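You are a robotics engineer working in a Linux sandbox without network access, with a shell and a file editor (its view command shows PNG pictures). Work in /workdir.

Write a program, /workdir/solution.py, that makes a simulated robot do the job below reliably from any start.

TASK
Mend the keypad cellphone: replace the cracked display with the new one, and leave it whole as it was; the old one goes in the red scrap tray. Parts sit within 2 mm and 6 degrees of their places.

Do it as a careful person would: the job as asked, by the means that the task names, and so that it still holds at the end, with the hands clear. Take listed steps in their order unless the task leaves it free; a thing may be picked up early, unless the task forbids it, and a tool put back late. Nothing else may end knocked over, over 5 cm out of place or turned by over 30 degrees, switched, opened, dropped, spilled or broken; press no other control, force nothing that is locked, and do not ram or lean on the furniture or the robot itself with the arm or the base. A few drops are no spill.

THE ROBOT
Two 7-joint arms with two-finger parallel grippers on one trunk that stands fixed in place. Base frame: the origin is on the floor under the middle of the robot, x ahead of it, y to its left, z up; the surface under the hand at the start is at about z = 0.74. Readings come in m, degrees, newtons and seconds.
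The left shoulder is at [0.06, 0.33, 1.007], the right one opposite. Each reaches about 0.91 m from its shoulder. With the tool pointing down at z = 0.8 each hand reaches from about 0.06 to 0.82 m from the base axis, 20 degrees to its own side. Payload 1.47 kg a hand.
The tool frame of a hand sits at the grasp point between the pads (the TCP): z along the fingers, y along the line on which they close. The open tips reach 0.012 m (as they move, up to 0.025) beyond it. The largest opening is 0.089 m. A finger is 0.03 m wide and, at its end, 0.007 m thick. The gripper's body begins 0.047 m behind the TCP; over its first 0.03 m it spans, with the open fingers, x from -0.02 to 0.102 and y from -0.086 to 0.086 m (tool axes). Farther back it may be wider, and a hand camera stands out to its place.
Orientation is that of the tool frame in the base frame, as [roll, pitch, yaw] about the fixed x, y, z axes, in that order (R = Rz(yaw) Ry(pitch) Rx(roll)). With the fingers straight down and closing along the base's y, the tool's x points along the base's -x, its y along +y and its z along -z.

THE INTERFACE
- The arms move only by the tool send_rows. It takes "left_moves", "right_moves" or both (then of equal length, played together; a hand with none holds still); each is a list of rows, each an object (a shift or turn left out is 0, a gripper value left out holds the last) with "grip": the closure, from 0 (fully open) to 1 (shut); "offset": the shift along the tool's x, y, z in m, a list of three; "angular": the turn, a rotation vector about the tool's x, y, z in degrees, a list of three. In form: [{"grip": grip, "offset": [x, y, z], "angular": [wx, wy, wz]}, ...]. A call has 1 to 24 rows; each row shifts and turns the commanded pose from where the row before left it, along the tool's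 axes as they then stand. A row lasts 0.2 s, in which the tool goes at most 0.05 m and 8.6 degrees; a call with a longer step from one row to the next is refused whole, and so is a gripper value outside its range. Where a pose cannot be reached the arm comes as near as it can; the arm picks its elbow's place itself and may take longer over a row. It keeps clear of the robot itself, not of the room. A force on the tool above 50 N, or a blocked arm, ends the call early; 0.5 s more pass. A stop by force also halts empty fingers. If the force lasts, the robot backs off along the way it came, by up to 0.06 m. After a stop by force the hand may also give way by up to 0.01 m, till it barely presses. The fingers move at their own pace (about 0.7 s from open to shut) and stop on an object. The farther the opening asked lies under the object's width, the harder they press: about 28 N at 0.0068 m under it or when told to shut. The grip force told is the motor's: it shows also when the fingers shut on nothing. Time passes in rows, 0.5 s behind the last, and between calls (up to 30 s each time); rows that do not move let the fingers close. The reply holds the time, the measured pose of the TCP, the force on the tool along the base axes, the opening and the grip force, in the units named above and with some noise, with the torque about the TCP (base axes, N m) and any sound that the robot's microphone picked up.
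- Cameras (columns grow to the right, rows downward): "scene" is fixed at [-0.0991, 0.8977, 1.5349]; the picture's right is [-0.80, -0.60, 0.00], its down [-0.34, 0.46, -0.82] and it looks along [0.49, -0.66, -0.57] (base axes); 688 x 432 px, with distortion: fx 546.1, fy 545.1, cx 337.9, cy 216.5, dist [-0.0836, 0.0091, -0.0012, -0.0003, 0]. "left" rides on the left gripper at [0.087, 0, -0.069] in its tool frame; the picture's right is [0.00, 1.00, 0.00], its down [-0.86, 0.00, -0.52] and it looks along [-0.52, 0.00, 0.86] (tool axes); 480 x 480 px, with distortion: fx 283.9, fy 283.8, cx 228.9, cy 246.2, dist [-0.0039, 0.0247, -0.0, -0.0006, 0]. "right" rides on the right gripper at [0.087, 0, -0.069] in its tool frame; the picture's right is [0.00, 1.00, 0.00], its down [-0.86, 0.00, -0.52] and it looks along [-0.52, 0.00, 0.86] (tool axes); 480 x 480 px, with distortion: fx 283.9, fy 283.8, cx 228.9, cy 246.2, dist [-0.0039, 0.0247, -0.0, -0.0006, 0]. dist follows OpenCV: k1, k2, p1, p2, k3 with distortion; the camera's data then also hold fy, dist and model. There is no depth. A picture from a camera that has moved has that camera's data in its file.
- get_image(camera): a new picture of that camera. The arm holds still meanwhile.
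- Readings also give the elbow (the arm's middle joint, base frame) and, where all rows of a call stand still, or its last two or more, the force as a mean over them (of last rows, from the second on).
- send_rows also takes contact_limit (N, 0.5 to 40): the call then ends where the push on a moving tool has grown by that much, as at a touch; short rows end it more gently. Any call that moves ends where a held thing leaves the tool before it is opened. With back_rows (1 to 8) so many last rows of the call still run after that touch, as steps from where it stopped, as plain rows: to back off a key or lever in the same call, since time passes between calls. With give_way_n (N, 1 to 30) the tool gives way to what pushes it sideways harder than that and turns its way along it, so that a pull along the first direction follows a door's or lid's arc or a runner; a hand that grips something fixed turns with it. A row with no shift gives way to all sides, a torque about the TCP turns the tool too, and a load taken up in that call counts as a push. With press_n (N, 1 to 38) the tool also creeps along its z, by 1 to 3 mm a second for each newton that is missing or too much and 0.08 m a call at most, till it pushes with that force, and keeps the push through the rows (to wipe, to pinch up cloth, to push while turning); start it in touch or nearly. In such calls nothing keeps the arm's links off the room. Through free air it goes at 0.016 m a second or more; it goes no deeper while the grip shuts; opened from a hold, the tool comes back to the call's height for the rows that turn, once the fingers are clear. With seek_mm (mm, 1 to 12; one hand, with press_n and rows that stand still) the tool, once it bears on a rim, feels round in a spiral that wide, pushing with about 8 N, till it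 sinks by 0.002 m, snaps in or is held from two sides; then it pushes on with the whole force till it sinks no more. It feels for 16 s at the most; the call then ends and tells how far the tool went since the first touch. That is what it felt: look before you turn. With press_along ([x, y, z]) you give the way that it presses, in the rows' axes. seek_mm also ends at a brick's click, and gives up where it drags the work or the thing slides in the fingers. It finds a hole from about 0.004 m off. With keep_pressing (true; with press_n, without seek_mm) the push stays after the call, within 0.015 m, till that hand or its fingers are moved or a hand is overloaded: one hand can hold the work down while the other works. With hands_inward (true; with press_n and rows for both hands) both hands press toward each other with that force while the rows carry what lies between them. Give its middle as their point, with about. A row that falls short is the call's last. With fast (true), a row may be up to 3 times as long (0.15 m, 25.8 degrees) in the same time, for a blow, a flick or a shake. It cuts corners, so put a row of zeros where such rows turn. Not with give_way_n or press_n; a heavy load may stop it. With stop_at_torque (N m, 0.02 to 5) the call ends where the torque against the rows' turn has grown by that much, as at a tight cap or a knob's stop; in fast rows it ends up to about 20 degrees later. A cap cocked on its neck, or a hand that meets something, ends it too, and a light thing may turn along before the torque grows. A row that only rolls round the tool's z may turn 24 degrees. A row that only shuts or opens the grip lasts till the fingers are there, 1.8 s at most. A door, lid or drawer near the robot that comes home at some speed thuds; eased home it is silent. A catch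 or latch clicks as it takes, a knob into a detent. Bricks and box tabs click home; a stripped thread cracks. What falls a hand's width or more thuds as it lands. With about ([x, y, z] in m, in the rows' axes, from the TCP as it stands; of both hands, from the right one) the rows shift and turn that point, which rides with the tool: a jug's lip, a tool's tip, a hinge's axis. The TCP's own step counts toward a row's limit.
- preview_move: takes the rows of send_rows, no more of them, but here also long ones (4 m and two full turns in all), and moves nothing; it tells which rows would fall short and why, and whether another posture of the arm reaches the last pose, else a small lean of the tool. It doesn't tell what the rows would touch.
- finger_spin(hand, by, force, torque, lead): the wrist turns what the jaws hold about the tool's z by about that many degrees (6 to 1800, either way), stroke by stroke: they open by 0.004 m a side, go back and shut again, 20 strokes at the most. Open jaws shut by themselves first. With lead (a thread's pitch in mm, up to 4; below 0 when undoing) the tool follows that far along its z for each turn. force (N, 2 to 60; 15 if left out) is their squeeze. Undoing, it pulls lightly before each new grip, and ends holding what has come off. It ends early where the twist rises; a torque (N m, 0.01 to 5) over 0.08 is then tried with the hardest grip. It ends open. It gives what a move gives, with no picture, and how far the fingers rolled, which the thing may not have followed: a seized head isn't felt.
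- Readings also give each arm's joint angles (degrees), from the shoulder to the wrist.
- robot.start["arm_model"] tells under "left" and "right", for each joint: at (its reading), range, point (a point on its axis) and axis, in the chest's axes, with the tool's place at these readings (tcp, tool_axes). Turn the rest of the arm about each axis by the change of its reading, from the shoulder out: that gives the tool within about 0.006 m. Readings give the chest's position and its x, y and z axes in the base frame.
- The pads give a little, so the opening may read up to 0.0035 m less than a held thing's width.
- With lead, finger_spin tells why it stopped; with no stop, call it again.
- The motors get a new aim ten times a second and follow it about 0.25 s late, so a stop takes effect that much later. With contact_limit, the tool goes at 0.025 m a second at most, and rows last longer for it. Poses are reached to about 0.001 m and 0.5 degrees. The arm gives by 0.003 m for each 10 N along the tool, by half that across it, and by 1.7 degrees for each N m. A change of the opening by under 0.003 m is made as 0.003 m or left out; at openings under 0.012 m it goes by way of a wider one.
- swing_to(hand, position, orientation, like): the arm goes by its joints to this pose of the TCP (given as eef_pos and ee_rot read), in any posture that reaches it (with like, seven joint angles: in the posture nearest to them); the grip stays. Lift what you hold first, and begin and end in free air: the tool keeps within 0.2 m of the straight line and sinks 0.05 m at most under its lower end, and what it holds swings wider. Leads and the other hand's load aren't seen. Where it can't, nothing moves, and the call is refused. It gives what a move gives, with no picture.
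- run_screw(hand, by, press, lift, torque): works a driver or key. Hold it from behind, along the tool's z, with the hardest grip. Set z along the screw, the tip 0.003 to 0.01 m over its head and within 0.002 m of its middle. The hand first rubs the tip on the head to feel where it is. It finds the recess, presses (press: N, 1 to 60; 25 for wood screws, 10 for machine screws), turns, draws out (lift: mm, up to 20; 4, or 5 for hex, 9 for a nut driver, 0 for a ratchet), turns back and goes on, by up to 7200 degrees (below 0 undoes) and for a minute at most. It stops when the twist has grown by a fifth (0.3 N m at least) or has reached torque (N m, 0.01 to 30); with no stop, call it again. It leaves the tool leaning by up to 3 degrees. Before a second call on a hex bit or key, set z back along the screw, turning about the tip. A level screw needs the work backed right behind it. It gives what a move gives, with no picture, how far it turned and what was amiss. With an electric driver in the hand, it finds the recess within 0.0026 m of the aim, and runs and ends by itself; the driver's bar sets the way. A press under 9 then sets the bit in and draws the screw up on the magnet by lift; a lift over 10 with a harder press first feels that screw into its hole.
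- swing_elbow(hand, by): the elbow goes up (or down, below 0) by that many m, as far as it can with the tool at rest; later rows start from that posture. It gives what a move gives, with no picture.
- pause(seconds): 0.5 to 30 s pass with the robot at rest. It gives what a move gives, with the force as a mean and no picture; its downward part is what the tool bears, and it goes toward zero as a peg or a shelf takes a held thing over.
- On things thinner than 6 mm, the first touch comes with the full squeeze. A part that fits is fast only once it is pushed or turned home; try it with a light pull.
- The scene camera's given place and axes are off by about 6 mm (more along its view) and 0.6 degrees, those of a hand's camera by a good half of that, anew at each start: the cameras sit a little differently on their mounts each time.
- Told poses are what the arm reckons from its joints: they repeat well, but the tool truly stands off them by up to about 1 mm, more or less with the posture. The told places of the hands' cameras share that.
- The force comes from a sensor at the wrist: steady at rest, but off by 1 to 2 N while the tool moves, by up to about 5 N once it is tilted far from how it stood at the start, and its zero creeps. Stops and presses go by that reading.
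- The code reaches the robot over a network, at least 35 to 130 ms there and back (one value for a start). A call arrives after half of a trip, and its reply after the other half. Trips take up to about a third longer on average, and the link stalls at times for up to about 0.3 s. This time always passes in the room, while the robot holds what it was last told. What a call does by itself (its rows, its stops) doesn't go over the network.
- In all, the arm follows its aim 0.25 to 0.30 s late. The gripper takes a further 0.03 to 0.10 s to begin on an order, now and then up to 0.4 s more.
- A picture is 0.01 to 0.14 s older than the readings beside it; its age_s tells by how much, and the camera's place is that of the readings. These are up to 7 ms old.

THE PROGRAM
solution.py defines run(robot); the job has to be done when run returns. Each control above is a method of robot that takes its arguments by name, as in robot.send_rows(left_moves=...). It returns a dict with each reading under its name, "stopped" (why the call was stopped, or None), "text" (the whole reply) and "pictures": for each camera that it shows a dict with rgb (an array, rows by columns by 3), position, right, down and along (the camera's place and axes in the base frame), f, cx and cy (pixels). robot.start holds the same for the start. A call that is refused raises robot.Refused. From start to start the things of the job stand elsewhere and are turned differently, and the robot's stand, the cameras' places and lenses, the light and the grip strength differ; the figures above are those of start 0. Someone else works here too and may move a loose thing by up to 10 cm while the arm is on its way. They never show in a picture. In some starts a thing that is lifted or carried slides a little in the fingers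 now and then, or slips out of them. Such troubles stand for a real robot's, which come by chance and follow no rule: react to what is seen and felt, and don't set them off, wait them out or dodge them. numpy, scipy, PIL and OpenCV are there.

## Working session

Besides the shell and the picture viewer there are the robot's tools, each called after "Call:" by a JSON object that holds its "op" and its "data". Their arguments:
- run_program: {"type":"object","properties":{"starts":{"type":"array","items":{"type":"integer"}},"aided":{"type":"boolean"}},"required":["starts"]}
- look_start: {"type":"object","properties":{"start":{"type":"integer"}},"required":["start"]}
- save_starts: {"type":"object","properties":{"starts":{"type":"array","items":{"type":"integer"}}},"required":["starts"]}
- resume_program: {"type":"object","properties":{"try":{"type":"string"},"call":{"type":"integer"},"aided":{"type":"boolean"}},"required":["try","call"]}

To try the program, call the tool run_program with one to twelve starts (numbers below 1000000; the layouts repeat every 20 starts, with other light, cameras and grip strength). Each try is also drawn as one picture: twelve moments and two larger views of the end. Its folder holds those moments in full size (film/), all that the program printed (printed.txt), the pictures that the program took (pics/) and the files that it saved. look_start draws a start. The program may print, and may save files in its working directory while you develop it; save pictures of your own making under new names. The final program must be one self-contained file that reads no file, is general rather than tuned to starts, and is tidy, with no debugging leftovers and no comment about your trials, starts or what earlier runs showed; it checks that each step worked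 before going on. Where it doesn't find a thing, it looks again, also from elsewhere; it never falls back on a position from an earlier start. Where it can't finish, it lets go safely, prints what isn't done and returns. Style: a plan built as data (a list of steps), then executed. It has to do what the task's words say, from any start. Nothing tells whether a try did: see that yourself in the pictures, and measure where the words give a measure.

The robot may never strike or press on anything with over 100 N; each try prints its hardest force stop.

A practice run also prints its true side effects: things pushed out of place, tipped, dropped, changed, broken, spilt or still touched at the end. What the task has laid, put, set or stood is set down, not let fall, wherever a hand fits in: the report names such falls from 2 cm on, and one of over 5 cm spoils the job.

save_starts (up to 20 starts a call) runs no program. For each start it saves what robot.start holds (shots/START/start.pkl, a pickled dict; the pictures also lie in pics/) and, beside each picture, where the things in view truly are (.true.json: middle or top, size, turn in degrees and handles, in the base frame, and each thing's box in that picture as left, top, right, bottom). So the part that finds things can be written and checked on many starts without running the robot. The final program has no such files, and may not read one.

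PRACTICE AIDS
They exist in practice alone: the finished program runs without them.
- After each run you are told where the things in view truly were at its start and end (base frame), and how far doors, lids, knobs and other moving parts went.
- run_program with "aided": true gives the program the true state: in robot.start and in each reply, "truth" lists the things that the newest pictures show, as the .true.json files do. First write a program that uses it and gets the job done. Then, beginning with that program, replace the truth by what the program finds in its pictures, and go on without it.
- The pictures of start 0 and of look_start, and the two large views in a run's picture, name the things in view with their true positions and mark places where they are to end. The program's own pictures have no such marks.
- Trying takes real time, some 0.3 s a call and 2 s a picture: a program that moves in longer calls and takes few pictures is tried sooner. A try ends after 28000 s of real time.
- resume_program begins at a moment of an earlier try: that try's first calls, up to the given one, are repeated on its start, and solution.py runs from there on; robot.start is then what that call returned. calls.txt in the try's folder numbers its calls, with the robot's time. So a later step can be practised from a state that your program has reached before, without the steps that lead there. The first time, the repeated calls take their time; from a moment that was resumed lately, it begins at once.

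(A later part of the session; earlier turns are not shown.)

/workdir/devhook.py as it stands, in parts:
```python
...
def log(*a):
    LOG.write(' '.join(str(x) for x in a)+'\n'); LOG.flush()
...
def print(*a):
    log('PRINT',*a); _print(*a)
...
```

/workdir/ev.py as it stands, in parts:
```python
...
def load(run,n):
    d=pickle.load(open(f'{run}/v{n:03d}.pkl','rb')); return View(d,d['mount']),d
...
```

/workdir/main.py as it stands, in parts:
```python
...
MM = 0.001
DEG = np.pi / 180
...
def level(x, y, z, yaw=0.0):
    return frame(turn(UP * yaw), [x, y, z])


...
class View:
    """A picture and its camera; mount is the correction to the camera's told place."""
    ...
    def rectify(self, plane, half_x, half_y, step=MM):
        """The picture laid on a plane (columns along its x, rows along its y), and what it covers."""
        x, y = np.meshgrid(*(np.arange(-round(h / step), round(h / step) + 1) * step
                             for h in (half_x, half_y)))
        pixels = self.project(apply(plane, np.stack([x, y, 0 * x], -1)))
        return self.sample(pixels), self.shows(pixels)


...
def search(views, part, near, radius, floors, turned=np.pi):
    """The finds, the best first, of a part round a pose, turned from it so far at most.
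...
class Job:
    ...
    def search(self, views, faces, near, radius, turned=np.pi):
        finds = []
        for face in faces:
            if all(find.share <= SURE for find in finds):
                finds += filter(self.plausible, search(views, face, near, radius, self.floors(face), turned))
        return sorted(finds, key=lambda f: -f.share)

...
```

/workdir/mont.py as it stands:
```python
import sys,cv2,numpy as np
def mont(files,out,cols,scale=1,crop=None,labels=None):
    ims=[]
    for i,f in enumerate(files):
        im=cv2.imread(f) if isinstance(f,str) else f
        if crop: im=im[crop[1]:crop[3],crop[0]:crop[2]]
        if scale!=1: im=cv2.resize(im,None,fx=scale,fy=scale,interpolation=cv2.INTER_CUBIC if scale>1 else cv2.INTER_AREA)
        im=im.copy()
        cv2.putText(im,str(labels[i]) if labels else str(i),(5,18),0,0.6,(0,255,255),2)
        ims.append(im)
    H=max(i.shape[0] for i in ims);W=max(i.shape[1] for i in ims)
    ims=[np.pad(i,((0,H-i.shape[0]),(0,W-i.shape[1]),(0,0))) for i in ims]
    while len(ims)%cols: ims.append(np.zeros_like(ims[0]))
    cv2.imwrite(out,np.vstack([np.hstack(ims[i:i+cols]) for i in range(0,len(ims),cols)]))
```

```bash
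cd /workdir && for s in 1 9; do echo == $s; grep -E "STEP|DEVDROP|PRINT|clear|pick|feel|gripped|spot" runs/035_start$s/log.txt | cut -c1-170 | sed -n 1,200p | tail -70; done
```

```text
== 1
PRINT take off the retainer: the retainer slipped out of the fingers
STEP take off the retainer call 164 t 307.9 cpu 149
   clear retainer back at [-30. -65.   4.  -1.] tilt 0
   spot [ -39.45 -101.45]
   clear grip span 46 tool in part [ 0.  0. -5.  0.  0. 90.] hand tilt 0 yaw -1
   feel True z 762.3 to 762.1 [ 0.1 -0.7  0.4]
   gripped 0.0459 [492.9  -3.2 763.8] y-1.20 t0.2 [-0.4  0.3  2.5]
   feel True z 763.9 to 755.6 [ 0.2 -0.4  0.1]
   spot [ -40. -100.]
   pick retainer back [456.9    5.88 743.75] y-91.70 t0.0
   feel False z 764.4 to 764.5 [ 0.2 -0.6  0.3]
   gripped 0.0388 [456.5 -12.6 764.5] y-92.10 t0.3 [ 0.2 -0.5  0.3]
   picked d [ 0.36 -0.08 -0.02 -0.2   0.2   0.16]
   gripped 0.0388 [342.2 -22.6 939.9] y179.70 t89.5 [0.1 0.6 0.9]
   feel True z 765.0 to 754.4 [-0.1  0.7  1. ]
   spot [ -40. -102.]
STEP put the cracked display in the scrap tray call 255 t 514.2 cpu 218
   pick cracked display  [557.91  -6.87 776.18] y-90.31 t0.0
   feel False z 800.3 to 800.7 [ 0.  -0.5  0. ]
   gripped 0.0326 [557.9  -8.8 801. ] y-90.40 t14.2 [-0.2 -0.6  0.2]
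   picked d [-0.54  0.34  0.13 -0.29  0.2  -0.03]
DEVDROP cracked display f0.46 [29.  2. 35.  1.] tilt 0
PRINT put the cracked display in the scrap tray: the cracked display slipped out of the fingers
STEP put the cracked display in the scrap tray call 290 t 551.2 cpu 219
   pick cracked display  [560.44 -62.53 776.19] y-88.96 t0.0
   feel True z 802.1 to 800.8 [-0.3 -0.5  0.7]
PRINT put the cracked display in the scrap tray: the fingers missed the cracked display
STEP put the cracked display in the scrap tray call 321 t 598.1 cpu 237
   pick cracked display  [559.23 -62.78 776.15] y-89.09 t0.0
   feel False z 802.1 to 800.6 [ 0.1 -0.4  1.9]
   gripped 0.0411 [558.4 -64.  800.5] y-89.10 t14.1 [-4.5  0.7  2.6]
PRINT put the cracked display in the scrap tray: the fingers missed the cracked display
STEP put the cracked display in the scrap tray call 355 t 632.1 cpu 239
   clear cracked display  at [30.  1. 37.  1.] tilt 0
   spot [ 25.81 -99.55]
   clear grip span 40 tool in part [ 0.  0. -4.  0.  0. 90.] hand tilt 0 yaw 1
   feel False z 796.2 to 796.1 [-0.7 -0.2  1.9]
   gripped 0.0415 [559.8 -65.2 797.3] y0.50 t0.4 [ 2.2 -3.2  3.2]
PRINT put the cracked display in the scrap tray: the cracked display slipped out of the fingers
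STEP put the cracked display in the scrap tray call 391 t 679.0 cpu 240
   pick cracked display  [559.18 -64.6  776.09] y-90.46 t0.0
   feel False z 801.3 to 800.6 [-0.3 -0.5  0.2]
   gripped 0.0411 [557.8 -66.9 800.5] y-91.10 t14.2 [-2.5 -1.1  2.5]
PRINT put the cracked display in the scrap tray: the fingers missed the cracked display
STEP put the cracked display in the scrap tray call 420 t 729.8 cpu 261
   pick cracked display  [559.44 -64.58 776.17] y-90.23 t0.0
   feel True z 801.6 to 800.7 [-0.2 -0.2  0.2]
PRINT put the cracked display in the scrap tray: the fingers missed the cracked display
STEP put the cracked display in the scrap tray call 447 t 757.0 cpu 263
   clear cracked display  at [31.  1. 37.  0.] tilt 0
   spot [ 26.19 -99.95]
   clear grip span 40 tool in part [-0.  0. -4.  0.  0. 90.] hand tilt 0 yaw -0
   feel True z 796.0 to 796.1 [ 0.  -0.4  0.8]
   gripped 0.0411 [559.8 -65.4 797.3] y0.00 t0.2 [ 1.4 -2.6  0. ]
PRINT put the cracked display in the scrap tray: the hand didn't get where it should (None)
   feel False z 801.2 to 781.8 [ 0.  -0.4  0.3]
STEP put the cracked display in the scrap tray call 480 t 811.1 cpu 264
PRINT put the cracked display in the scrap tray: the hand didn't get where it should (None)
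STEP put the cracked display in the scrap tray call 482 t 815.2 cpu 264
   pick cracked display  [558.61 -64.51 776.14] y-90.57 t0.0
   feel False z 801.2 to 800.7 [ 0.3 -0.7  0.2]
   gripped 0.0411 [558.1 -65.7 800.7] y-90.50 t14.4 [ 0.6 -0.8  0.1]
PRINT put the cracked display in the scrap tray: the fingers missed the cracked display
STEP put the cracked display in the scrap tray call 512 t 845.8 cpu 267
   pick cracked display  [558.54 -64.84 776.14] y-90.54 t0.0
   feel False z 801.1 to 800.7 [ 0.  -0.5  1. ]
   gripped 0.0405 [558.2 -66.4 800.9] y-90.50 t13.9 [-2.5 -0.2  1.1]
PRINT put the cracked display in the scrap tray: the fingers missed the cracked display
STEP take the hand away call 536 t 883.5 cpu 280
PRINT Not done: put the cracked display in the scrap tray; lay in the new display; snap on the retainer; snap on the cover
== 9
STEP move the other hand aside call 0 t 0.0 cpu 0
STEP measure the phone call 1 t 2.4 cpu 0
   feel True z 804.1 to 791.9 [0.1 0.3 0.2]
STEP find the new display and the scrap tray call 20 t 33.9 cpu 4
STEP take off the cover call 26 t 46.2 cpu 8
   spot [  50. -116.]
   pick cover  [407.66 -83.28 779.26] y-90.13 t0.0
   feel False z 797.5 to 797.2 [-0.1  0.1  0. ]
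   gripped 0.0472 [407.7 -83.2 798. ] y-89.70 t0.5 [-0.9  1.   2.5]
   picked d [ 0.08  0.15 -0.29 -0.3  -0.3  -0.42]
DEVDROP cover f0.55 [ 34. -63.  23.  90.] tilt 19
PRINT take off the cover: the cover slipped out of the fingers
STEP take off the cover call 55 t 85.4 cpu 9
   spot [   6. -118.]
   pick cover  [ 343.8  -117.02  764.62] y-0.38 t18.7
   feel False z 781.0 to 781.3 [-0.3  0.5  0.4]
   gripped 0.0472 [ 337.7 -117.5  781.4] y-0.50 t18.9 [-0.4  0.1  0.4]
   picked d [ 0.27 -0.12 -0.38  0.67  0.07  0.  ]
   feel True z 763.9 to 756.3 [-0.6  0.1  0.2]
STEP take off the retainer call 95 t 201.0 cpu 94
   spot [ -66. -158.]
   pick retainer  [407.71 -56.98 776.41] y-90.18 t0.0
   feel False z 797.2 to 797.5 [-0.1  0.4  0.2]
   gripped 0.0389 [407.7 -56.6 797.3] y-90.00 t0.3 [0.3 0.1 0.1]
   picked d [ 0.36 -0.17  0.49 -0.4  -0.1  -0.09]
DEVDROP retainer f0.31 [-41. -55.   3.  -1.] tilt 0
PRINT take off the retainer: the retainer slipped out of the fingers
STEP take off the retainer call 123 t 238.2 cpu 95
   clear retainer  at [-41. -55.   4.  -1.] tilt 0
PRINT take off the retainer: the fingers have no room round the retainer
STEP take off the retainer call 138 t 263.6 cpu 106
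   clear retainer  at [-41. -55.   4.  -1.] tilt 0
PRINT take off the retainer: the fingers have no room round the retainer
STEP take off the retainer call 145 t 273.5 cpu 110
   clear retainer  at [-41. -55.   4.  -1.] tilt 0
PRINT take off the retainer: the fingers have no room round the retainer
STEP take off the retainer call 152 t 281.9 cpu 112
   clear retainer  at [-41. -55.   4.  -1.] tilt 0
PRINT take off the retainer: the fingers have no room round the retainer
STEP take off the retainer call 159 t 289.2 cpu 114
   clear retainer  at [-41. -55.   4.  -1.] tilt 0
PRINT take off the retainer: the fingers have no room round the retainer
STEP take off the retainer call 166 t 297.1 cpu 115
   clear retainer  at [-41. -55.   4.  -1.] tilt 0
PRINT take off the retainer: the fingers have no room round the retainer
STEP take off the retainer call 173 t 304.5 cpu 117
   clear retainer  at [-41. -55.   4.  -1.] tilt 0
PRINT take off the retainer: the fingers have no room round the retainer
STEP take off the retainer call 180 t 311.8 cpu 118
   clear retainer  at [-41. -55.   4.  -1.] tilt 0
PRINT take off the retainer: the fingers have no room round the retainer
STEP take off the retainer call 187 t 320.9 cpu 121
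   clear retainer  at [-41. -55.   4.  -1.] tilt 0
PRINT take off the retainer: the fingers have no room round the retainer
STEP take the hand away call 194 t 330.0 cpu 124
PRINT Not done: take off the retainer; put the cracked display in the scrap tray; lay in the new display; snap on the retainer; snap on the cover
```

View /workdir/runs/035_start1/film.png

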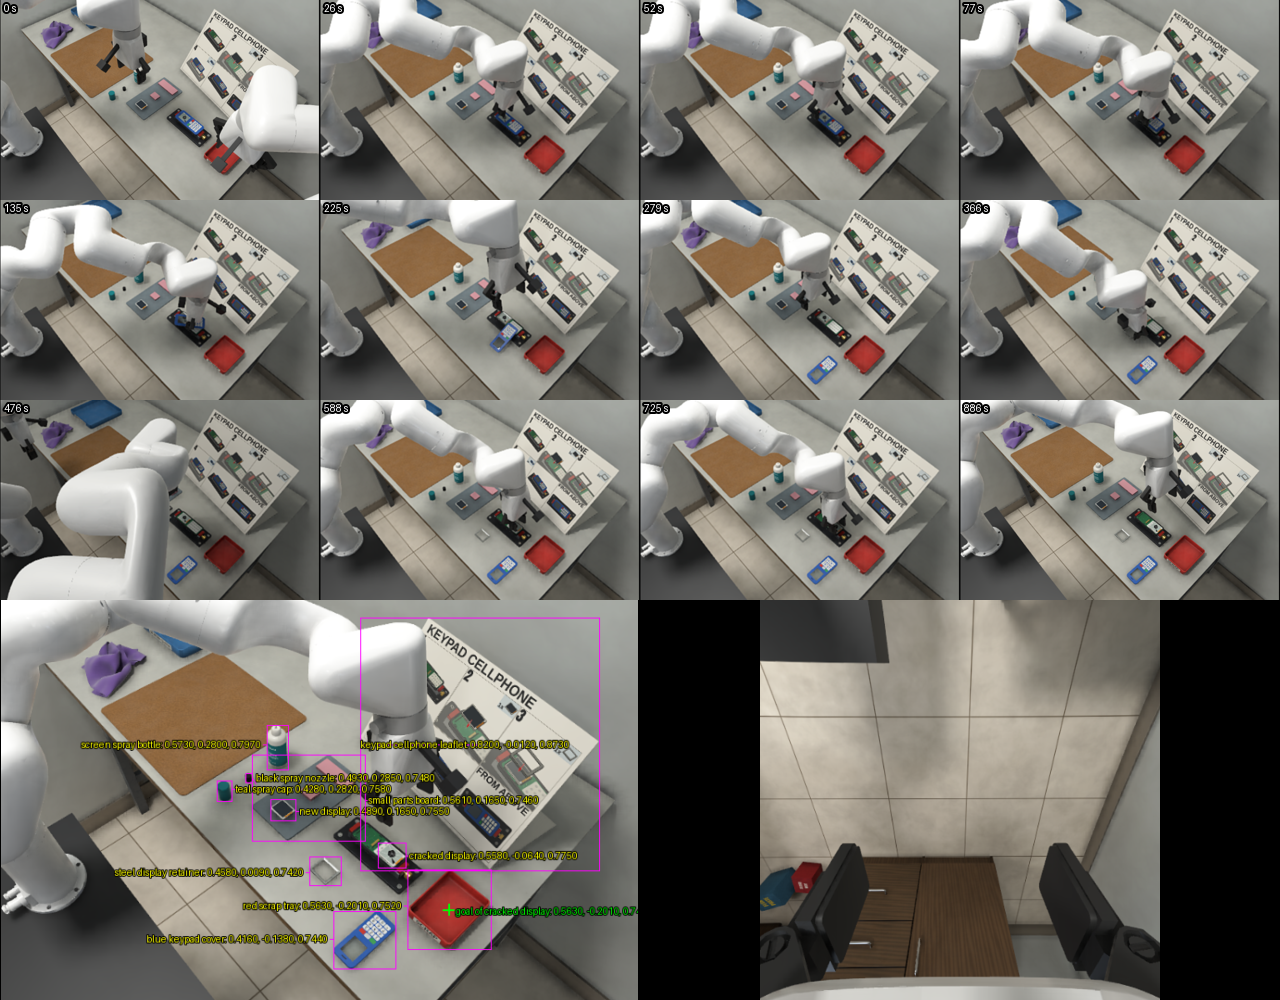

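```bash
cd /workdir && cat vm.py && ls runs/035_start1/v*.pkl | tr '\n' ' ' | sed 's#runs/035_start1/##g' && python3 - <<'EOF'
import pickle,glob
for f in sorted(glob.glob('runs/035_start1/v*.pkl')):
    d=pickle.load(open(f,'rb'))
    for t in d['truth'] or []:
        if 'cracked' in t['name'] and 'centre' in t and int(f[-7:-4])>250: print(f[-8:],t['centre'],t.get('tilt'),t.get('size'),round(d['w'],4))
EOF
grep -E "see v" runs/035_start1/log.txt | tail -22 | cut -c1-150; sed -n 80,120p devhook.py
```

```text
import sys,pickle,glob
from mont import mont
ims=[];lab=[]
for a in sys.argv[1:]:
    run,n,k=a.split(':')
    vs=[f for f in sorted(glob.glob(f'runs/{run}/v*.pkl')) if int(f.split('/v')[-1][:-4])>=int(n)][:int(k)]
    for f in vs: ims.append(pickle.load(open(f,'rb'))['rgb'][40:400,60:420,::-1]); lab.append(run[4:]+' '+f[-7:-4])
mont(ims,'my/m.png',min(len(ims),6 if len(ims)>8 else 4),1,None,labels=lab)
v004.pkl v007.pkl v009.pkl v012.pkl v015.pkl v024.pkl v026.pkl v030.pkl v034.pkl v040.pkl v056.pkl v058.pkl v060.pkl v063.pkl v069.pkl v083.pkl v088.pkl v090.pkl v092.pkl v094.pkl v096.pkl v098.pkl v101.pkl v107.pkl v133.pkl v138.pkl v142.pkl v148.pkl v163.pkl v168.pkl v170.pkl v172.pkl v175.pkl v199.pkl v201.pkl v203.pkl v206.pkl v212.pkl v248.pkl v250.pkl v252.pkl v255.pkl v258.pkl v263.pkl v268.pkl v288.pkl v294.pkl v297.pkl v299.pkl v301.pkl v303.pkl v305.pkl v307.pkl v313.pkl v325.pkl v329.pkl v331.pkl v333.pkl v339.pkl v359.pkl v363.pkl v365.pkl v367.pkl v370.pkl v395.pkl v399.pkl v401.pkl v403.pkl v409.pkl v424.pkl v428.pkl v430.pkl v432.pkl v438.pkl v451.pkl v455.pkl v457.pkl v459.pkl v462.pkl v486.pkl v490.pkl v492.pkl v494.pkl v500.pkl v516.pkl v520.pkl v522.pkl v524.pkl v530.pkl v252.pkl [0.558, -0.007, 0.775] 0 [0.04, 0.033, 0.004] 0.0887
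v255.pkl [0.558, -0.007, 0.775] 0 [0.04, 0.033, 0.004] 0.0887
v258.pkl [0.558, -0.007, 0.775] 0 [0.04, 0.033, 0.004] 0.0887
v263.pkl [0.558, -0.007, 0.775] 0 [0.04, 0.033, 0.004] 0.0425
v268.pkl [0.558, -0.007, 0.775] 0 [0.04, 0.033, 0.004] 0.0425
v288.pkl [0.56, -0.062, 0.775] 0 [0.04, 0.033, 0.004] 0.0248
v294.pkl [0.56, -0.062, 0.775] 0 [0.04, 0.033, 0.004] 0.0884
v297.pkl [0.56, -0.062, 0.775] 0 [0.04, 0.033, 0.004] 0.0884
v299.pkl [0.56, -0.062, 0.775] 0 [0.04, 0.033, 0.004] 0.0887
v301.pkl [0.56, -0.062, 0.775] 0 [0.04, 0.033, 0.004] 0.0887
v303.pkl [0.56, -0.062, 0.775] 0 [0.04, 0.033, 0.004] 0.0887
v305.pkl [0.56, -0.062, 0.775] 0 [0.04, 0.033, 0.004] 0.0887
v307.pkl [0.56, -0.062, 0.775] 0 [0.04, 0.033, 0.004] 0.0887
v313.pkl [0.56, -0.062, 0.775] 0 [0.04, 0.033, 0.004] 0.0425
v325.pkl [0.559, -0.062, 0.775] 0 [0.04, 0.033, 0.004] 0.0887
v329.pkl [0.559, -0.062, 0.775] 0 [0.04, 0.033, 0.004] 0.0887
v331.pkl [0.559, -0.062, 0.775] 0 [0.04, 0.033, 0.004] 0.0887
v333.pkl [0.559, -0.062, 0.775] 0 [0.04, 0.033, 0.004] 0.0887
v339.pkl [0.559, -0.062, 0.775] 0 [0.04, 0.033, 0.004] 0.0415
v359.pkl [0.559, -0.062, 0.775] 0 [0.04, 0.033, 0.004] 0.0887
v363.pkl [0.559, -0.062, 0.775] 0 [0.04, 0.033, 0.004] 0.0887
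v365.pkl [0.559, -0.062, 0.775] 0 [0.04, 0.033, 0.004] 0.0887
v367.pkl [0.559, -0.062, 0.775] 0 [0.04, 0.033, 0.004] 0.0887
v370.pkl [0.559, -0.062, 0.775] 0 [0.04, 0.033, 0.004] 0.0887
v395.pkl [0.559, -0.064, 0.775] 0 [0.04, 0.033, 0.004] 0.0887
v399.pkl [0.559, -0.064, 0.775] 0 [0.04, 0.033, 0.004] 0.0887
v401.pkl [0.559, -0.064, 0.775] 0 [0.04, 0.033, 0.004] 0.0887
v403.pkl [0.559, -0.064, 0.775] 0 [0.04, 0.033, 0.004] 0.0887
v409.pkl [0.559, -0.064, 0.775] 0 [0.04, 0.033, 0.004] 0.0425
v424.pkl [0.559, -0.064, 0.775] 0 [0.04, 0.033, 0.004] 0.0887
v428.pkl [0.559, -0.064, 0.775] 0 [0.04, 0.033, 0.004] 0.0887
v430.pkl [0.559, -0.064, 0.775] 0 [0.04, 0.033, 0.004] 0.0887
v432.pkl [0.559, -0.064, 0.775] 0 [0.04, 0.033, 0.004] 0.0887
v438.pkl [0.559, -0.064, 0.775] 0 [0.04, 0.033, 0.004] 0.0422
v451.pkl [0.559, -0.064, 0.775] 0 [0.04, 0.033, 0.004] 0.0884
v455.pkl [0.559, -0.064, 0.775] 0 [0.04, 0.033, 0.004] 0.0884
v457.pkl [0.559, -0.064, 0.775] 0 [0.04, 0.033, 0.004] 0.0884
v459.pkl [0.559, -0.064, 0.775] 0 [0.04, 0.033, 0.004] 0.0884
v462.pkl [0.559, -0.064, 0.775] 0 [0.04, 0.033, 0.004] 0.0884
v486.pkl [0.558, -0.064, 0.775] 0 [0.04, 0.033, 0.004] 0.0884
v490.pkl [0.558, -0.064, 0.775] 0 [0.04, 0.033, 0.004] 0.0884
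v492.pkl [0.558, -0.064, 0.775] 0 [0.04, 0.033, 0.004] 0.0884
v494.pkl [0.558, -0.064, 0.775] 0 [0.04, 0.033, 0.004] 0.0884
v500.pkl [0.558, -0.064, 0.775] 0 [0.04, 0.033, 0.004] 0.0425
v516.pkl [0.558, -0.064, 0.775] 0 [0.04, 0.033, 0.004] 0.0887
v520.pkl [0.558, -0.064, 0.775] 0 [0.04, 0.033, 0.004] 0.0887
v522.pkl [0.558, -0.064, 0.775] 0 [0.04, 0.033, 0.004] 0.0887
v524.pkl [0.558, -0.064, 0.775] 0 [0.04, 0.033, 0.004] 0.0887
v530.pkl [0.558, -0.064, 0.775] 0 [0.04, 0.033, 0.004] 0.0422
   see v248 retainer x3 [458.56   8.59 743.63] y-90.58 t0.0 1 q0.91 [0.91 0.91 0.91] 
   see v258 scrap tray x1 [ 563.02 -200.98  762.25] y-90.20 t0.0 1 q1.00 [1.   0.61 0.52] 
   see v263 cracked display x1 [557.91  -6.87 776.18] y-90.31 t0.0 1 q1.00 [1.   0.63 0.59] seat [-0.3  -0.42  0.02 -0.07]
   see v294 scrap tray x1 [ 563.11 -200.73  762.34] y-90.21 t0.0 1 q1.00 [1.   0.61 0.43] 
   see v297 cracked display x3 [560.67 -62.41 776.13] y-88.94 t0.0 1 q0.96 [0.96 0.96 0.96] seat [55.57  2.9  -0.13  1.35]
   see v303 cracked display x3 [560.44 -62.53 776.19] y-88.96 t0.0 1 q0.81 [0.81 0.81 0.81] seat [55.69  2.68 -0.08  1.33]
   see v303 cracked display back x3 None 0  [0.85 0.85 0.85] 
   see v325 scrap tray x1 [ 562.75 -200.93  762.08] y-90.20 t0.0 2 q1.00 [1.   0.62 0.5 ] 
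   see v329 cracked display x3 [559.23 -62.78 776.15] y-89.09 t0.0 1 q0.93 [0.93 0.93 0.93] seat [55.94  1.46 -0.11  1.19]
   see v359 scrap tray x1 [ 563.06 -200.75  762.2 ] y-90.21 t0.0 1 q1.00 [1.   0.62 0.47] 
   see v363 cracked display x3 [559.42 -62.73 776.09] y-89.20 t0.0 1 q0.99 [0.99 0.99 0.99] seat [55.89  1.65 -0.18  1.08]
   see v395 scrap tray x1 [ 563.28 -200.89  762.35] y-90.26 t0.0 1 q1.00 [1.   0.65 0.44] 
   see v399 cracked display x3 [559.18 -64.6  776.09] y-90.46 t0.0 1 q0.87 [0.87 0.87 0.87] seat [57.77  1.43 -0.17 -0.18]
   see v399 cracked display back x3 None 0  [0.81 0.8  0.8 ] 
   see v424 scrap tray x1 [ 563.25 -200.97  762.39] y-90.19 t0.0 1 q1.00 [1.   0.64 0.51] 
   see v428 cracked display x3 [559.44 -64.58 776.17] y-90.23 t0.0 1 q0.93 [0.93 0.93 0.92] seat [57.74  1.68 -0.09  0.05]
   see v451 scrap tray x1 [ 563.   -201.    762.13] y-90.22 t0.0 1 q1.00 [1.   0.65 0.51] 
   see v455 cracked display x3 [559.39 -64.64 776.16] y-90.13 t0.0 1 q0.88 [0.88 0.88 0.88] seat [57.8   1.63 -0.11  0.15]
   see v486 scrap tray x1 [ 563.02 -200.88  762.49] y-90.23 t0.0 2 q1.00 [1.   0.64 0.5 ] 
   see v490 cracked display x3 [558.61 -64.51 776.14] y-90.57 t0.0 1 q0.94 [0.94 0.94 0.94] seat [57.67  0.86 -0.12 -0.29]
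   see v516 scrap tray x1 [ 563.13 -200.92  762.26] y-90.21 t0.0 1 q1.00 [1.   0.64 0.44] 
   see v520 cracked display x3 [558.54 -64.84 776.14] y-90.54 t0.0 1 q0.88 [0.88 0.88 0.88] seat [58.01  0.78 -0.12 -0.26]
def _jaws(self,o):
    _jw(self,o)
    if self.opening>o+0.003 and o<0.08: log('   gripped',self.opening,ps(self.pose),self.force)
Arm.jaws=_jaws
_wrap(Job,'__init__',lambda s,r,robot:_J.update(job=s))
def _step(name,action):
    def g(job,*a):
        _J['step']=name; log('STEP',name,'call',_J['n'],'t',_J['t'],'cpu %.0f'%_time.process_time()); action(job,*a)
    return g
PLAN=[(n,_step(n,a),x) for n,a,x in PLAN]
```

```bash
cd /workdir && python3 - <<'EOF'
import pickle,cv2,numpy as np
ims=[]
for n in (263,329,339,409):
    im=pickle.load(open(f'runs/035_start1/v{n}.pkl','rb'))['rgb'][90:360,95:365,::-1]
    ims.append(cv2.resize(np.ascontiguousarray(im),None,fx=2,fy=2,interpolation=cv2.INTER_CUBIC))
cv2.imwrite('my/m.png',np.vstack([np.hstack(ims[:2]),np.hstack(ims[2:])]))
EOF
```

```text
(no output)
```

View /workdir/my/m.png

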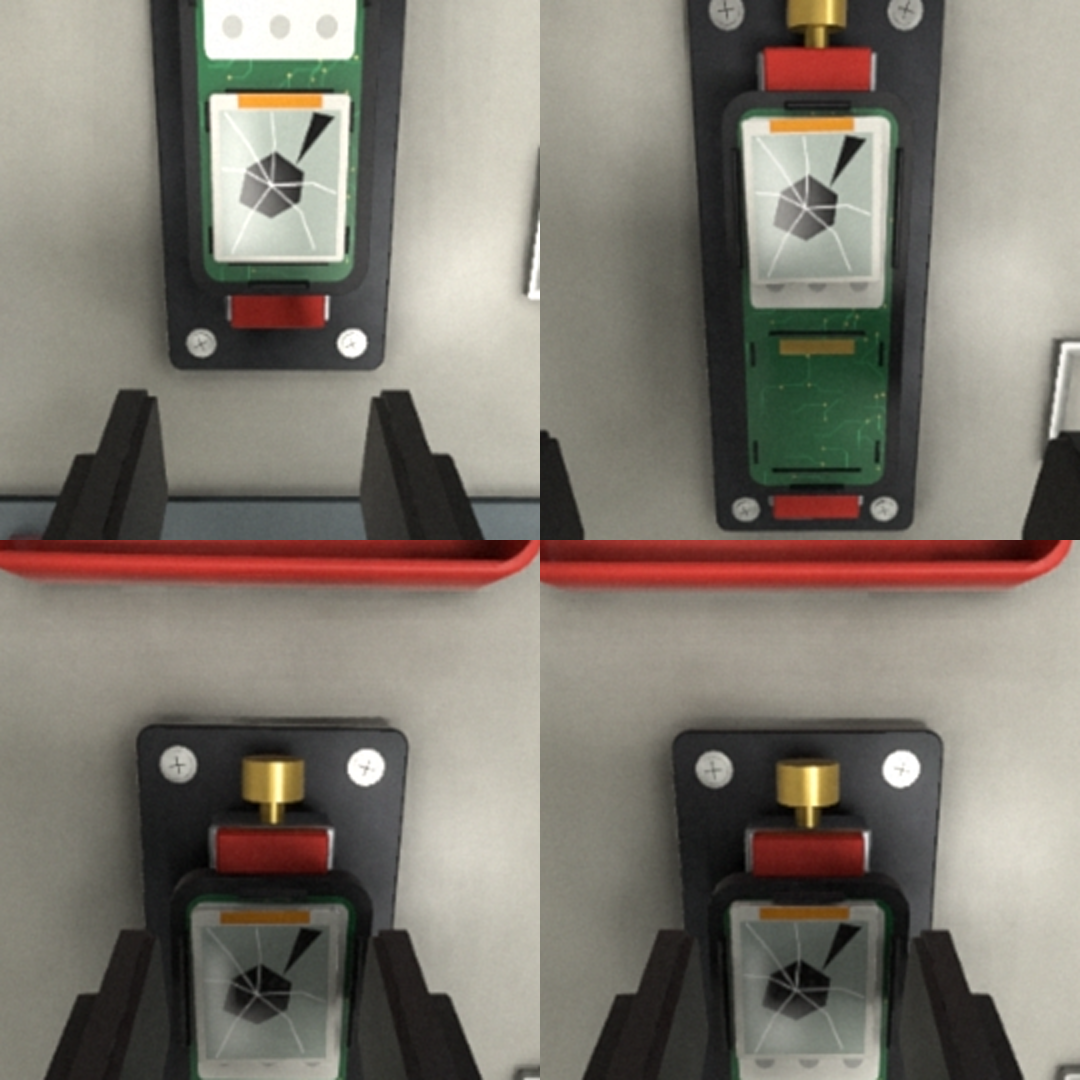

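```bash
cd /workdir && for d in runs/*; do [ -f $d/log.txt ] || continue; if ! grep -q DEVDROP $d/log.txt && grep -q "left the tool" $d/log.txt; then echo "== $d"; grep -B7 -A3 "left the tool" $d/log.txt | cut -c1-170 | head -24; fi; done | head -150
```

```text
== runs/014_start1
   pull [2.7, -1.8, -6.0]
   pull [5.2, -3.5, -11.3]
   REL retainer [-1.2  0.1 22.3] yaw -90.0 -90.0 tilt 0 w 0.0388 t 50.9
   REL retainer [-0.4 -0.2 22.2] yaw -90.0 -90.0 tilt 0 w 0.0388 t 52.6
   REL retainer [ -0.8   0.5 -25.4] yaw -90.0 -90.1 tilt 0 w 0.0388 t 56.8
PICK cracked
   REL cracked [-1.1 -4.3 25.8] yaw -90.0 -90.2 tilt 7 w 0.0241 t 67.2
   NOTE ['stopped in row 2 (left hand): the held thing left the tool; the commanded pose is now the measured one']
   REL cracked [-0.6 -0.5 36.8] yaw -90.0 -90.3 tilt 1 w 0.0255 t 68.6
   REL cracked [-184.5    2.7   37.1] yaw -90.0 -90.3 tilt 0 w 0.0255 t 71.3
   REL cracked [-184.1    3.1   -5.8] yaw -90.0 -90.3 tilt 0 w 0.0255 t 75.6
--
   REL cover [-0.2 -0.2 20.7] yaw -90.0 -90.3 tilt 0 w 0.0469 t 139.3
   REL cover [-0.2 -0.4 20.6] yaw -90.0 -90.3 tilt 0 w 0.0469 t 141.0
   REL cover [ 0.4 -0.1 21.3] yaw -90.0 -90.3 tilt 0 w 0.0469 t 143.5
   REL cover [ 0.   0.6 21.8] yaw -90.0 -90.3 tilt 0 w 0.0469 t 148.4
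   touch 0.0010999999999999899
   PRESS [-0.3, 1.3, 20.0] 0.7986 False 0.0469
   PRESS [-0.9, 0.1, 20.8] 0.8041 True 0.0258
   NOTE ['stopped in row 1 (left hand): the held thing left the tool; the commanded pose is now the measured one']
   DONE {'name': 'blue keypad cover', 'centre': [0.558, -0.033, 0.777], 'size': [0.112, 0.047, 0.007], 'yaw': -90.0, 'tilt': 0, 'foot_top_z': [0.773, 0.78]}
== runs/014_start3
PICK cover
   REL cover [ 0.7  0.6 21. ] yaw -90.0 -90.1 tilt 0 w 0.0473 t 22.6
   pull [4.4, -0.6, -3.9]
   REL cover [ 1.   0.9 21.1] yaw -90.0 -90.1 tilt 0 w 0.0473 t 26.4
   NOTE ['stopped in row 9 (left hand): the held thing left the tool; the commanded pose is now the measured one']
   REL cover [ -0.  -12.9  67.9] yaw -88.0 -90.1 tilt 0 w 0.0379 t 28.9
   REL cover [  0.  -12.1  27.2] yaw -88.0 -90.1 tilt 0 w 0.0379 t 31.8
PICK retainer
   REL retainer [ 0.3  0.8 23.9] yaw -90.0 -90.0 tilt 0 w 0.0389 t 45.4
   pull [4.8, -1.2, -6.6]
   pull [7.0, -3.1, -12.7]
   REL retainer [ 0.5  1.1 24.2] yaw -90.0 -90.0 tilt 0 w 0.0389 t 50.6
   NOTE ['stopped in row 5 (left hand): the held thing left the tool; the commanded pose is now the measured one']
   REL retainer [-0.2  9.4 70.3] yaw -92.0 -90.0 tilt 0 w 0.0305 t 52.5
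   REL retainer [-0.2 10.1 23.1] yaw -92.0 -90.0 tilt 0 w 0.0305 t 56.7
PICK cracked
--
   REL new [-0.2 -3.4 57.3] yaw -93.0 -93.1 tilt 0 w 0.0247 t 88.3
   REL new [-144.    48.4   57.3] yaw -93.0 -90.1 tilt 0 w 0.0247 t 90.8
   REL new [-144.1   48.4   53.2] yaw -93.0 -90.1 tilt 0 w 0.0247 t 94.2
   touch -0.00040000000000006697
   DONE {'name': 'new display', 'centre': [0.357, 0.187, 0.755], 'size': [0.04, 0.033, 0.004], 'yaw': -93.0, 'tilt': 0, 'foot_top_z': [0.753, 0.757]}
PICK retainer
   REL retainer [-2.1  2.5 27.3] yaw -91.0 -90.3 tilt 0 w 0.0276 t 111.5
== runs/014_start4
PICK retainer
   REL retainer [64.1 27.  23.5] yaw -81.0 -90.0 tilt 0 w 0.0313 t 104.0
   REL retainer [63.9 27.3 69.7] yaw -81.0 -90.0 tilt 0 w 0.0313 t 105.7
   REL retainer [ 93.1 107.4  69.5] yaw -81.0 -90.0 tilt 0 w 0.0313 t 107.4
   REL retainer [ 93.7 107.5  63.7] yaw -81.0 -90.0 tilt 0 w 0.0313 t 112.3
   touch 0.0027000000000000357
   PRESS [-4.5, 1.2, 18.7] 0.7979 False 0.0326
   NOTE ['stopped in row 1 (left hand): the held thing left the tool; the commanded pose is now the measured one']
   PRESS [-2.1, 0.5, 38.2] 0.8006 False 0.0224
   NOTE ['stopped in row 2 (left hand): the held thing left the tool; the commanded pose is now the measured one']
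   DONE {'name': 'steel display retainer', 'centre': [0.401, -0.051, 0.742], 'size': [0.046, 0.039, 0.005], 'yaw': -81.0, 'tilt': 0, 'foot_top_z': [0.74, 0.744]}
PICK cover
   REL cover [ 0.2  1.2 21. ] yaw -90.0 -90.1 tilt 0 w 0.0473 t 159.6
== runs/014_start5
   REL retainer [ 0.3  0.1 23.2] yaw -90.0 -90.0 tilt 0 w 0.0387 t 43.9
   pull [2.6, -2.2, -7.6]
   REL retainer [ 0.4 -0.3 22.9] yaw -90.0 -90.0 tilt 0 w 0.0387 t 47.8
   REL retainer [ 0.3  0.3 22.4] yaw -90.0 -90.1 tilt 0 w 0.0387 t 49.5
   REL retainer [ -0.1   0.8 -24.7] yaw -90.0 -90.0 tilt 0 w 0.0387 t 53.8
PICK cracked
   REL cracked [-0.3 -3.1 26.7] yaw -90.0 -90.3 tilt 0 w 0.0247 t 62.9
   NOTE ['stopped in row 2 (left hand): the held thing left the tool; the commanded pose is now the measured one']
   REL cracked [ 1.1 -2.7 28.6] yaw -90.0 -90.1 tilt 15 w 0.0252 t 64.4
   REL cracked [-195.4    5.9   36.3] yaw -94.0 -90.1 tilt 3 w 0.0247 t 67.2
   REL cracked [-194.7    6.2   -6.7] yaw -94.0 -90.1 tilt 3 w 0.0247 t 71.1
== runs/014_start6
   REL retainer [-0.3  0.7 23.3] yaw -90.0 -90.1 tilt 0 w 0.0387 t 116.3
   REL retainer [-0.3  0.9 22.5] yaw -90.0 -90.1 tilt 0 w 0.0387 t 118.1
   REL retainer [ 0.3  0.3 23.4] yaw -90.0 -90.1 tilt 0 w 0.0387 t 119.8
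   REL retainer [ 0.3  0.6 23.6] yaw -90.0 -90.1 tilt 0 w 0.0387 t 120.7
   touch 0.0015000000000000568
   PRESS [-2.1, 1.0, 20.9] 0.7984 False 0.0387
   PRESS [-3.3, 0.3, 25.7] 0.8021 True 0.0235
   NOTE ['stopped in row 1 (left hand): the held thing left the tool; the commanded pose is now the measured one']
   DONE {'name': 'steel display retainer', 'centre': [0.408, -0.007, 0.775], 'size': [0.046, 0.039, 0.005], 'yaw': -90.0, 'tilt': 0, 'foot_top_z': [0.773, 0.778]}
PICK cover
   REL cover [-0.1  0.9 20.6] yaw -90.0 -90.1 tilt 0 w 0.0473 t 160.0
== runs/018_start0
   grasp v184 [-3.59 -0.88 -4.27  0.15  3.16 -0.1 ] q slid 1.00 held 0.68 w 0.0389
   grasp v186 [-0.01  0.01 -0.01  0.   -0.03 -0.03] q slid 0.98 held 0.98 w 0.0389
   feel True z 799.3 to 794.5 [ 0.6 -0.2  0.3]
   at seat [ 0.32 -0.01  0.75  0.33 -0.09  0.17] [ 0.6 -0.2  0.3]
   press 17 False 0/1/7@99.3 0/0/11@99.2 -1/0/14@98.9 -2/0/18@98.5 0/-0/3@98.5 w 0.0389
   see v202 retainer [457.81  41.55 777.23] y-89.60 t2.5 [0.91] seat [ 0.76  0.03 -0.43 -1.94  1.5   0.38]
   feel True z 804.1 to 797.9 [ 0.5 -0.3 -0.1]
    [225] t295.2 ['stopped in row 9 (left hand): the held thing left the tool; the commanded pose is now the measured one'] w 0.0233 F [ 0.3 -0.4  0.2]
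   press 40 False -0/0/31@3.0 -0/0/34@3.0 -0/2/38@3.0 -1/1/41@2.9 0/-0/0@4.4 w 0.0233
   see v230 retainer [459.19  41.02 776.33] y-89.07 t4.0 [0.87] seat [ 1.29  1.41 -1.33  1.86  3.5   0.83]
   spot [ 124. -122.]
--
   grasp v341 [ 3.8  -0.04 -0.13 -0.    0.84 -0.14] q slid 1.00 held 0.74 w 0.0389
   grasp v343 [-0.04  0.03  0.02 -0.    0.01  0.04] q slid 0.98 held 0.98 w 0.0389
   feel True z 799.0 to 794.6 [ 0.1 -0.7  0.2]
   at seat [ 0.45  0.2   0.27  0.2  -0.25 -0.13] [ 1.  -0.4  0. ]
   press 17 False -2/-0/8@98.8 -1/0/11@98.7 -1/0/14@98.5 -1/-0/18@98.4 0/0/3@98.5 w 0.0389
   see v366 retainer [458.12  41.4  777.17] y-89.86 t1.8 [0.88] seat [ 0.91  0.34 -0.49 -1.41  1.14  0.11]
   feel True z 804.5 to 797.9 [ 0.5 -0.6 -0.1]
    [385] t475.0 ['stopped in row 8 (left hand): the held thing left the tool; the commanded pose is now the measured one'] w 0.0233 F [ 0.5 -1.   0.4]
   press 40 False 0/0/30@3.0 -1/0/33@2.9 -1/2/37@2.9 -2/2/41@2.8 0/-1/0@4.2 w 0.0233
   see v390 retainer [458.87  40.74 777.13] y-90.04 t0.3 [0.74] seat [ 1.57  1.09 -0.53  0.27  0.09 -0.07]
   spot [ 124. -122.]
--
== runs/020_start1
   grasp v231 [ 0.04  0.01  0.03 -0.01 -0.07 -0.03] q slid 0.91 held 0.90 w 0.0473
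   feel True z 798.8 to 793.9 [ 0.1 -0.3  0.2]
   at seat [ 0.16 -0.01  0.92 -0.2  -0.02  0.36] [ 0.1 -0.3  0.2]
   press 17 False -2/1/11@98.6 1/-0/12@98.6 -1/0/16@98.5 -1/1/18@98.3 -1/0/3@98.7 w 0.0469
   see v251 cover [558.48 -33.28 779.89] y-89.95 t0.0 1 [0.94 0.86 0.75 0.26] seat [ 0.28 -0.01  0.08  0.06]
   feel True z 806.7 to 800.0 [-0.2 -0.3  0.4]
    [267] t342.0 ['heard: snap'] w 0.019 F [-2.1  1.3 20.7]
    [268] t343.8 ['stopped in row 4 (left hand): the held thing left the tool; the commanded pose is now the measured one'] w 0.0231 F [ 0.9 -0.8  0.9]
   press 40 True -0/0/13@5.9 -1/1/15@5.8 -1/1/18@5.7 -2/1/21@5.1 1/-1/1@5.5 w 0.0231
   see v273 cover [558.2  -32.94 779.73] y-89.88 t0.0 1 [1.   0.85 0.75 0.25] seat [-0.07 -0.29 -0.08  0.13]
STEP take the hand away call 273 t 348.8 cpu 18
== runs/021_start2
   grasp v171 [ 0.05 -0.01  0.01  0.    0.05  0.02] q slid 0.99 held 0.98 w 0.0387
   feel True z 800.3 to 794.6 [ 0.5  0.2 -0.3]
   at seat [-0.9  -0.21  1.73  0.01 -0.24 -0.03] [ 0.5  0.2 -0.3]
   press 17 False -0/0/12@98.6 0/0/14@98.4 0/0/16@98.3 -1/1/19@97.9 0/1/3@98.3 w 0.0387
   see v193 retainer [600.65 -46.71 776.72] y-134.89 t0.0 1 [0.78 0.53 0.52 0.51] seat [-0.02 -0.19 -0.91  0.21]
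   feel True z 803.8 to 797.8 [-0.1 -0.1  0.5]
    [211] t279.0 ['heard: snap'] w 0.024 F [-3.   2.1 21.5]
    [212] t281.2 ['stopped in row 6 (left hand): the held thing left the tool; the commanded pose is now the measured one'] w 0.0227 F [ 0.6 -1.   1.5]
   press 40 True -0/0/15@3.1 -1/-0/17@2.9 -2/1/20@2.8 -3/2/22@0.6 1/-1/2@2.3 w 0.0227
   see v217 retainer [601.06 -46.48 776.61] y-135.05 t0.0 1 [0.86 0.61 0.47 0.47] seat [-0.47 -0.06 -1.01  0.05]
STEP snap on the cover call 217 t 286.4 cpu 16
== runs/021_start4
STEP take off the cover call 27 t 47.3 cpu 9
   spot [  20. -104.]
   see v33 cover [508.9   17.48 779.56] y-90.13 t0.0 1 [1.   0.86 0.76 0.55] seat [ 0.02  0.2  -0.    0.01]
   two-view cover [508.83  17.49 779.62] y-90.14 t0.0 q [1.] d [-0.02 -0.07  0.06] second q 1.00
   feel False z 798.0 to 797.4 [0.2 0.3 0.1]
   gripped 0.0469 [508.6  17.3 797.7] y-90.00 t0.0 [ 0.4  0.  -0.2]
    [45] t68.5 ['heard: pop'] w 0.0469 F [ 0.  -0.1  0.3]
    [47] t71.0 ['stopped in row 7 (left hand): the held thing left the tool; the commanded pose is now the measured one'] w 0.0388 F [0.3 0.  0.2]
PRINT take off the cover: the cover slipped out of the fingers
STEP take off the cover call 48 t 72.0 cpu 9
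   spot [ 154. -126.]
== runs/023_start17
   at seat [-0.09  0.17  0.35  0.19 -0.02  0.22] [0.5 0.6 0.1]
   see v162 new display [407.15  42.78 775.65] y-89.75 t0.0 1 [0.98 0.59 0.59 0.58] seat [-0.01 -0.    0.02  0.17]
STEP snap on the retainer call 162 t 214.2 cpu 16
```

```bash
cd /workdir && for d in runs/02[1-9]* runs/03*; do [ -f $d/log.txt ] || continue; python3 - $d <<'EOF'
import sys,re
d=sys.argv[1]; L=open(d+'/log.txt').read().split('\n')
for i,l in enumerate(L):
    if 'slipped out' in l and not any('DEVDROP' in x for x in L[max(0,i-3):i]) and 'left the tool' in L[i-1] :
        print('==',d); 
        k=max(j for j in range(i) if 'gripped' in L[j])
        print('\n'.join(x[:150] for x in [L[k]]+L[i-1:i+1]))
        nx=[x for x in L[i+1:i+12] if 'see v' in x and 'tray' not in x][:1]
        print(nx[0][:150] if nx else '')
EOF
done | head -120
```

```text
== runs/021_start4
   gripped 0.0469 [508.6  17.3 797.7] y-90.00 t0.0 [ 0.4  0.  -0.2]
    [47] t71.0 ['stopped in row 7 (left hand): the held thing left the tool; the commanded pose is now the measured one'] w 0.0388 F [0.3 0.  0.2]
PRINT take off the cover: the cover slipped out of the fingers
   see v58 cover [424.45   1.77 746.55] y-94.25 t0.0 1 [1.   0.88 0.75 0.62] 
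== runs/023_start17
   gripped 0.0387 [ 289.2 -110.8  764.2] y-89.50 t0.2 [ 0.2 -0.1  0.2]
    [177] t232.8 ['stopped in row 5 (left hand): the held thing left the tool; the commanded pose is now the measured one'] w 0.03 F [0.2 0.  0.1]
PRINT snap on the retainer: the retainer slipped out of the fingers
   see v182 retainer None 0 [0.4  0.38 0.3  0.27] 
== runs/031_start14
   gripped 0.0468 [271.8 -49.2 765. ] y-0.70 t0.3 [0.4 0.3 0.9]
    [137] t277.8 ['stopped in row 3 (left hand): the held thing left the tool; the commanded pose is now the measured one'] w 0.038 F [0.4 0.1 0.3]
PRINT take off the cover: the cover slipped out of the fingers
   see v146 cover x3 [269.94 -47.04 746.88] y-0.95 t0.0 1 q0.93 [0.93 0.93 0.93] 
== runs/031_start3
   gripped 0.0473 [408.9  17.5 797.4] y-89.50 t0.3 [-0.2 -0.1  0.2]
    [46] t71.1 ['stopped in row 1 (left hand): the held thing left the tool; the commanded pose is now the measured one'] w 0.0379 F [ 0.1 -0.3  0. ]
PRINT take off the cover: the cover slipped out of the fingers
   see v54 cover x3 [409.59  17.84 779.93] y-89.34 t0.0 1 q0.88 [0.88 0.88 0.88] seat [-0.38  0.42  0.54  0.32]
== runs/031_start3
   gripped 0.0389 [408.8  44.1 797.7] y-89.80 t0.1 [-0.1  0.2  0.4]
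    [151] t294.1 ['stopped in row 1 (left hand): the held thing left the tool; the commanded pose is now the measured one'] w 0.03 F [0.  0.  0.1]
PRINT take off the retainer: the retainer slipped out of the fingers
   see v159 retainer x3 [410.03  44.1  777.07] y-91.23 t0.0 1 q0.74 [0.74 0.74 0.63] seat [-0.24  1.12  0.28 -1.54]
== runs/034_start14
   gripped 0.0328 [411.6  22.2 805.1] y-88.50 t19.5 [-0.9  0.3  2.7]
    [288] t591.6 ['stopped in row 4 (left hand): the held thing left the tool; the commanded pose is now the measured one'] w 0.0237 F [ 0.4  0.1 -0.1
PRINT put the cracked display in the scrap tray: the cracked display slipped out of the fingers
   see v296 cracked display x3 [413.92 -83.77 747.86] y-89.89 t0.0 1 q0.94 [0.94 0.94 0.94] 
== runs/034_start14
   gripped 0.0472 [270.4 -64.7 765.5] y2.90 t0.2 [ 0.8  0.3 -0.1]
    [645] t1333.7 ['stopped in row 7 (left hand): the held thing left the tool; the commanded pose is now the measured one'] w 0.0372 F [ 0.7 -0.1  0.
PRINT snap on the cover: the cover slipped out of the fingers
   see v650 cover x3 [343.88  -6.86 760.8 ] y-13.60 t43.0 1 q0.78 [0.78 0.78 0.78] 
== runs/035_start1
   gripped 0.0469 [558.2 -32.9 798.1] y-89.90 t0.1 [-0.1  0.2 -0.3]
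    [51] t79.9 ['stopped in row 8 (left hand): the held thing left the tool; the commanded pose is now the measured one'] w 0.0391 F [0.5 0.  0.2]
PRINT take off the cover: the cover slipped out of the fingers
   see v56 cover x3 [560.48 -33.01 783.2 ] y-50.50 t3.8 1 q0.77 [0.77 0.77 0.77] seat [-0.21  2.25  3.72 39.64]
== runs/035_start1
   gripped 0.0415 [559.8 -65.2 797.3] y0.50 t0.4 [ 2.2 -3.2  3.2]
    [389] t676.5 ['stopped in row 6 (left hand): the held thing left the tool; the commanded pose is now the measured one'] w 0.0415 F [ 1.3 -1.5  0.7
PRINT put the cracked display in the scrap tray: the cracked display slipped out of the fingers
   see v399 cracked display x3 [559.18 -64.6  776.09] y-90.46 t0.0 1 q0.87 [0.87 0.87 0.87] seat [57.77  1.43 -0.17 -0.18]
== runs/035_start4
   gripped 0.0473 [446.3  -3.3 783.5] y-0.30 t22.4 [ 0.9 -1.4  1.1]
    [539] t1015.4 ['stopped in row 13 (left hand): the held thing left the tool; the commanded pose is now the measured one'] w 0.0391 F [-0.3  0.3 -0
PRINT snap on the cover: the cover slipped out of the fingers
   see v544 cover x3 [514.37  17.66 783.14] y-74.49 t3.0 1 q0.85 [0.85 0.85 0.85] seat [-0.08  5.51  3.47 15.34]
== runs/035_start4
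   gripped 0.0469 [514.5  17.4 801.7] y-74.50 t0.1 [ 0.  -0.1  0. ]
    [560] t1069.6 ['stopped in row 5 (left hand): the held thing left the tool; the commanded pose is now the measured one'] w 0.0391 F [-0.2  0.1 -0.
PRINT snap on the cover: the cover slipped out of the fingers
   see v565 cover x3 [507.28  13.08 784.02] y-82.01 t1.1 1 q0.83 [0.83 0.83 0.83] seat [ 4.48 -1.59  4.34  7.79]
```

```bash
cd /workdir && grep "phone " runs/035_start1/log.txt | head -3 && python3 - <<'EOF'
import pickle,cv2,numpy as np,re
from main import *
l=[x for x in open('runs/035_start1/log.txt') if x.startswith('   phone')][-1]
p=np.array(re.search(r'\[(.*?)\]',l).group(1).split(),float)/1000; yaw=float(re.search(r' y(-?[\d.]+)',l).group(1))*DEG
ims=[]
for n in (329,331,363):
    d=pickle.load(open(f'runs/035_start1/v{n}.pkl','rb')); v=View(d,d['mount'])
    im,_=v.rectify(level(p[0],p[1],p[2]-0.005,yaw),0.07,0.03,0.125*MM)
    im=(255*(np.clip(im,0,255)/255)**0.5).astype(np.uint8)[:,:,::-1].copy()
    for x in range(-60,61,10): cv2.line(im,(560+8*x,0),(560+8*x,14),(0,0,255),1); cv2.putText(im,str(x),(552+8*x,28),0,0.4,(0,0,255))
    for y in range(-20,21,10): cv2.line(im,(0,240+8*y),(14,240+8*y),(0,0,255),1)
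    ims.append(im)
cv2.imwrite('my/m.png',np.vstack(ims[:2]))
EOF
```

```text
STEP measure the phone call 1 t 3.2 cpu 0
   phone [558.23 -33.17 783.87] y-90.24 t0.0 mount [-0.09  1.78  0.53] [0.42 0.4  0.15]
   phone [558.22 -33.17 779.56] y-90.24 t0.0 mount [-0.07 -0.47  4.21] [0.41 0.39 0.15]
```

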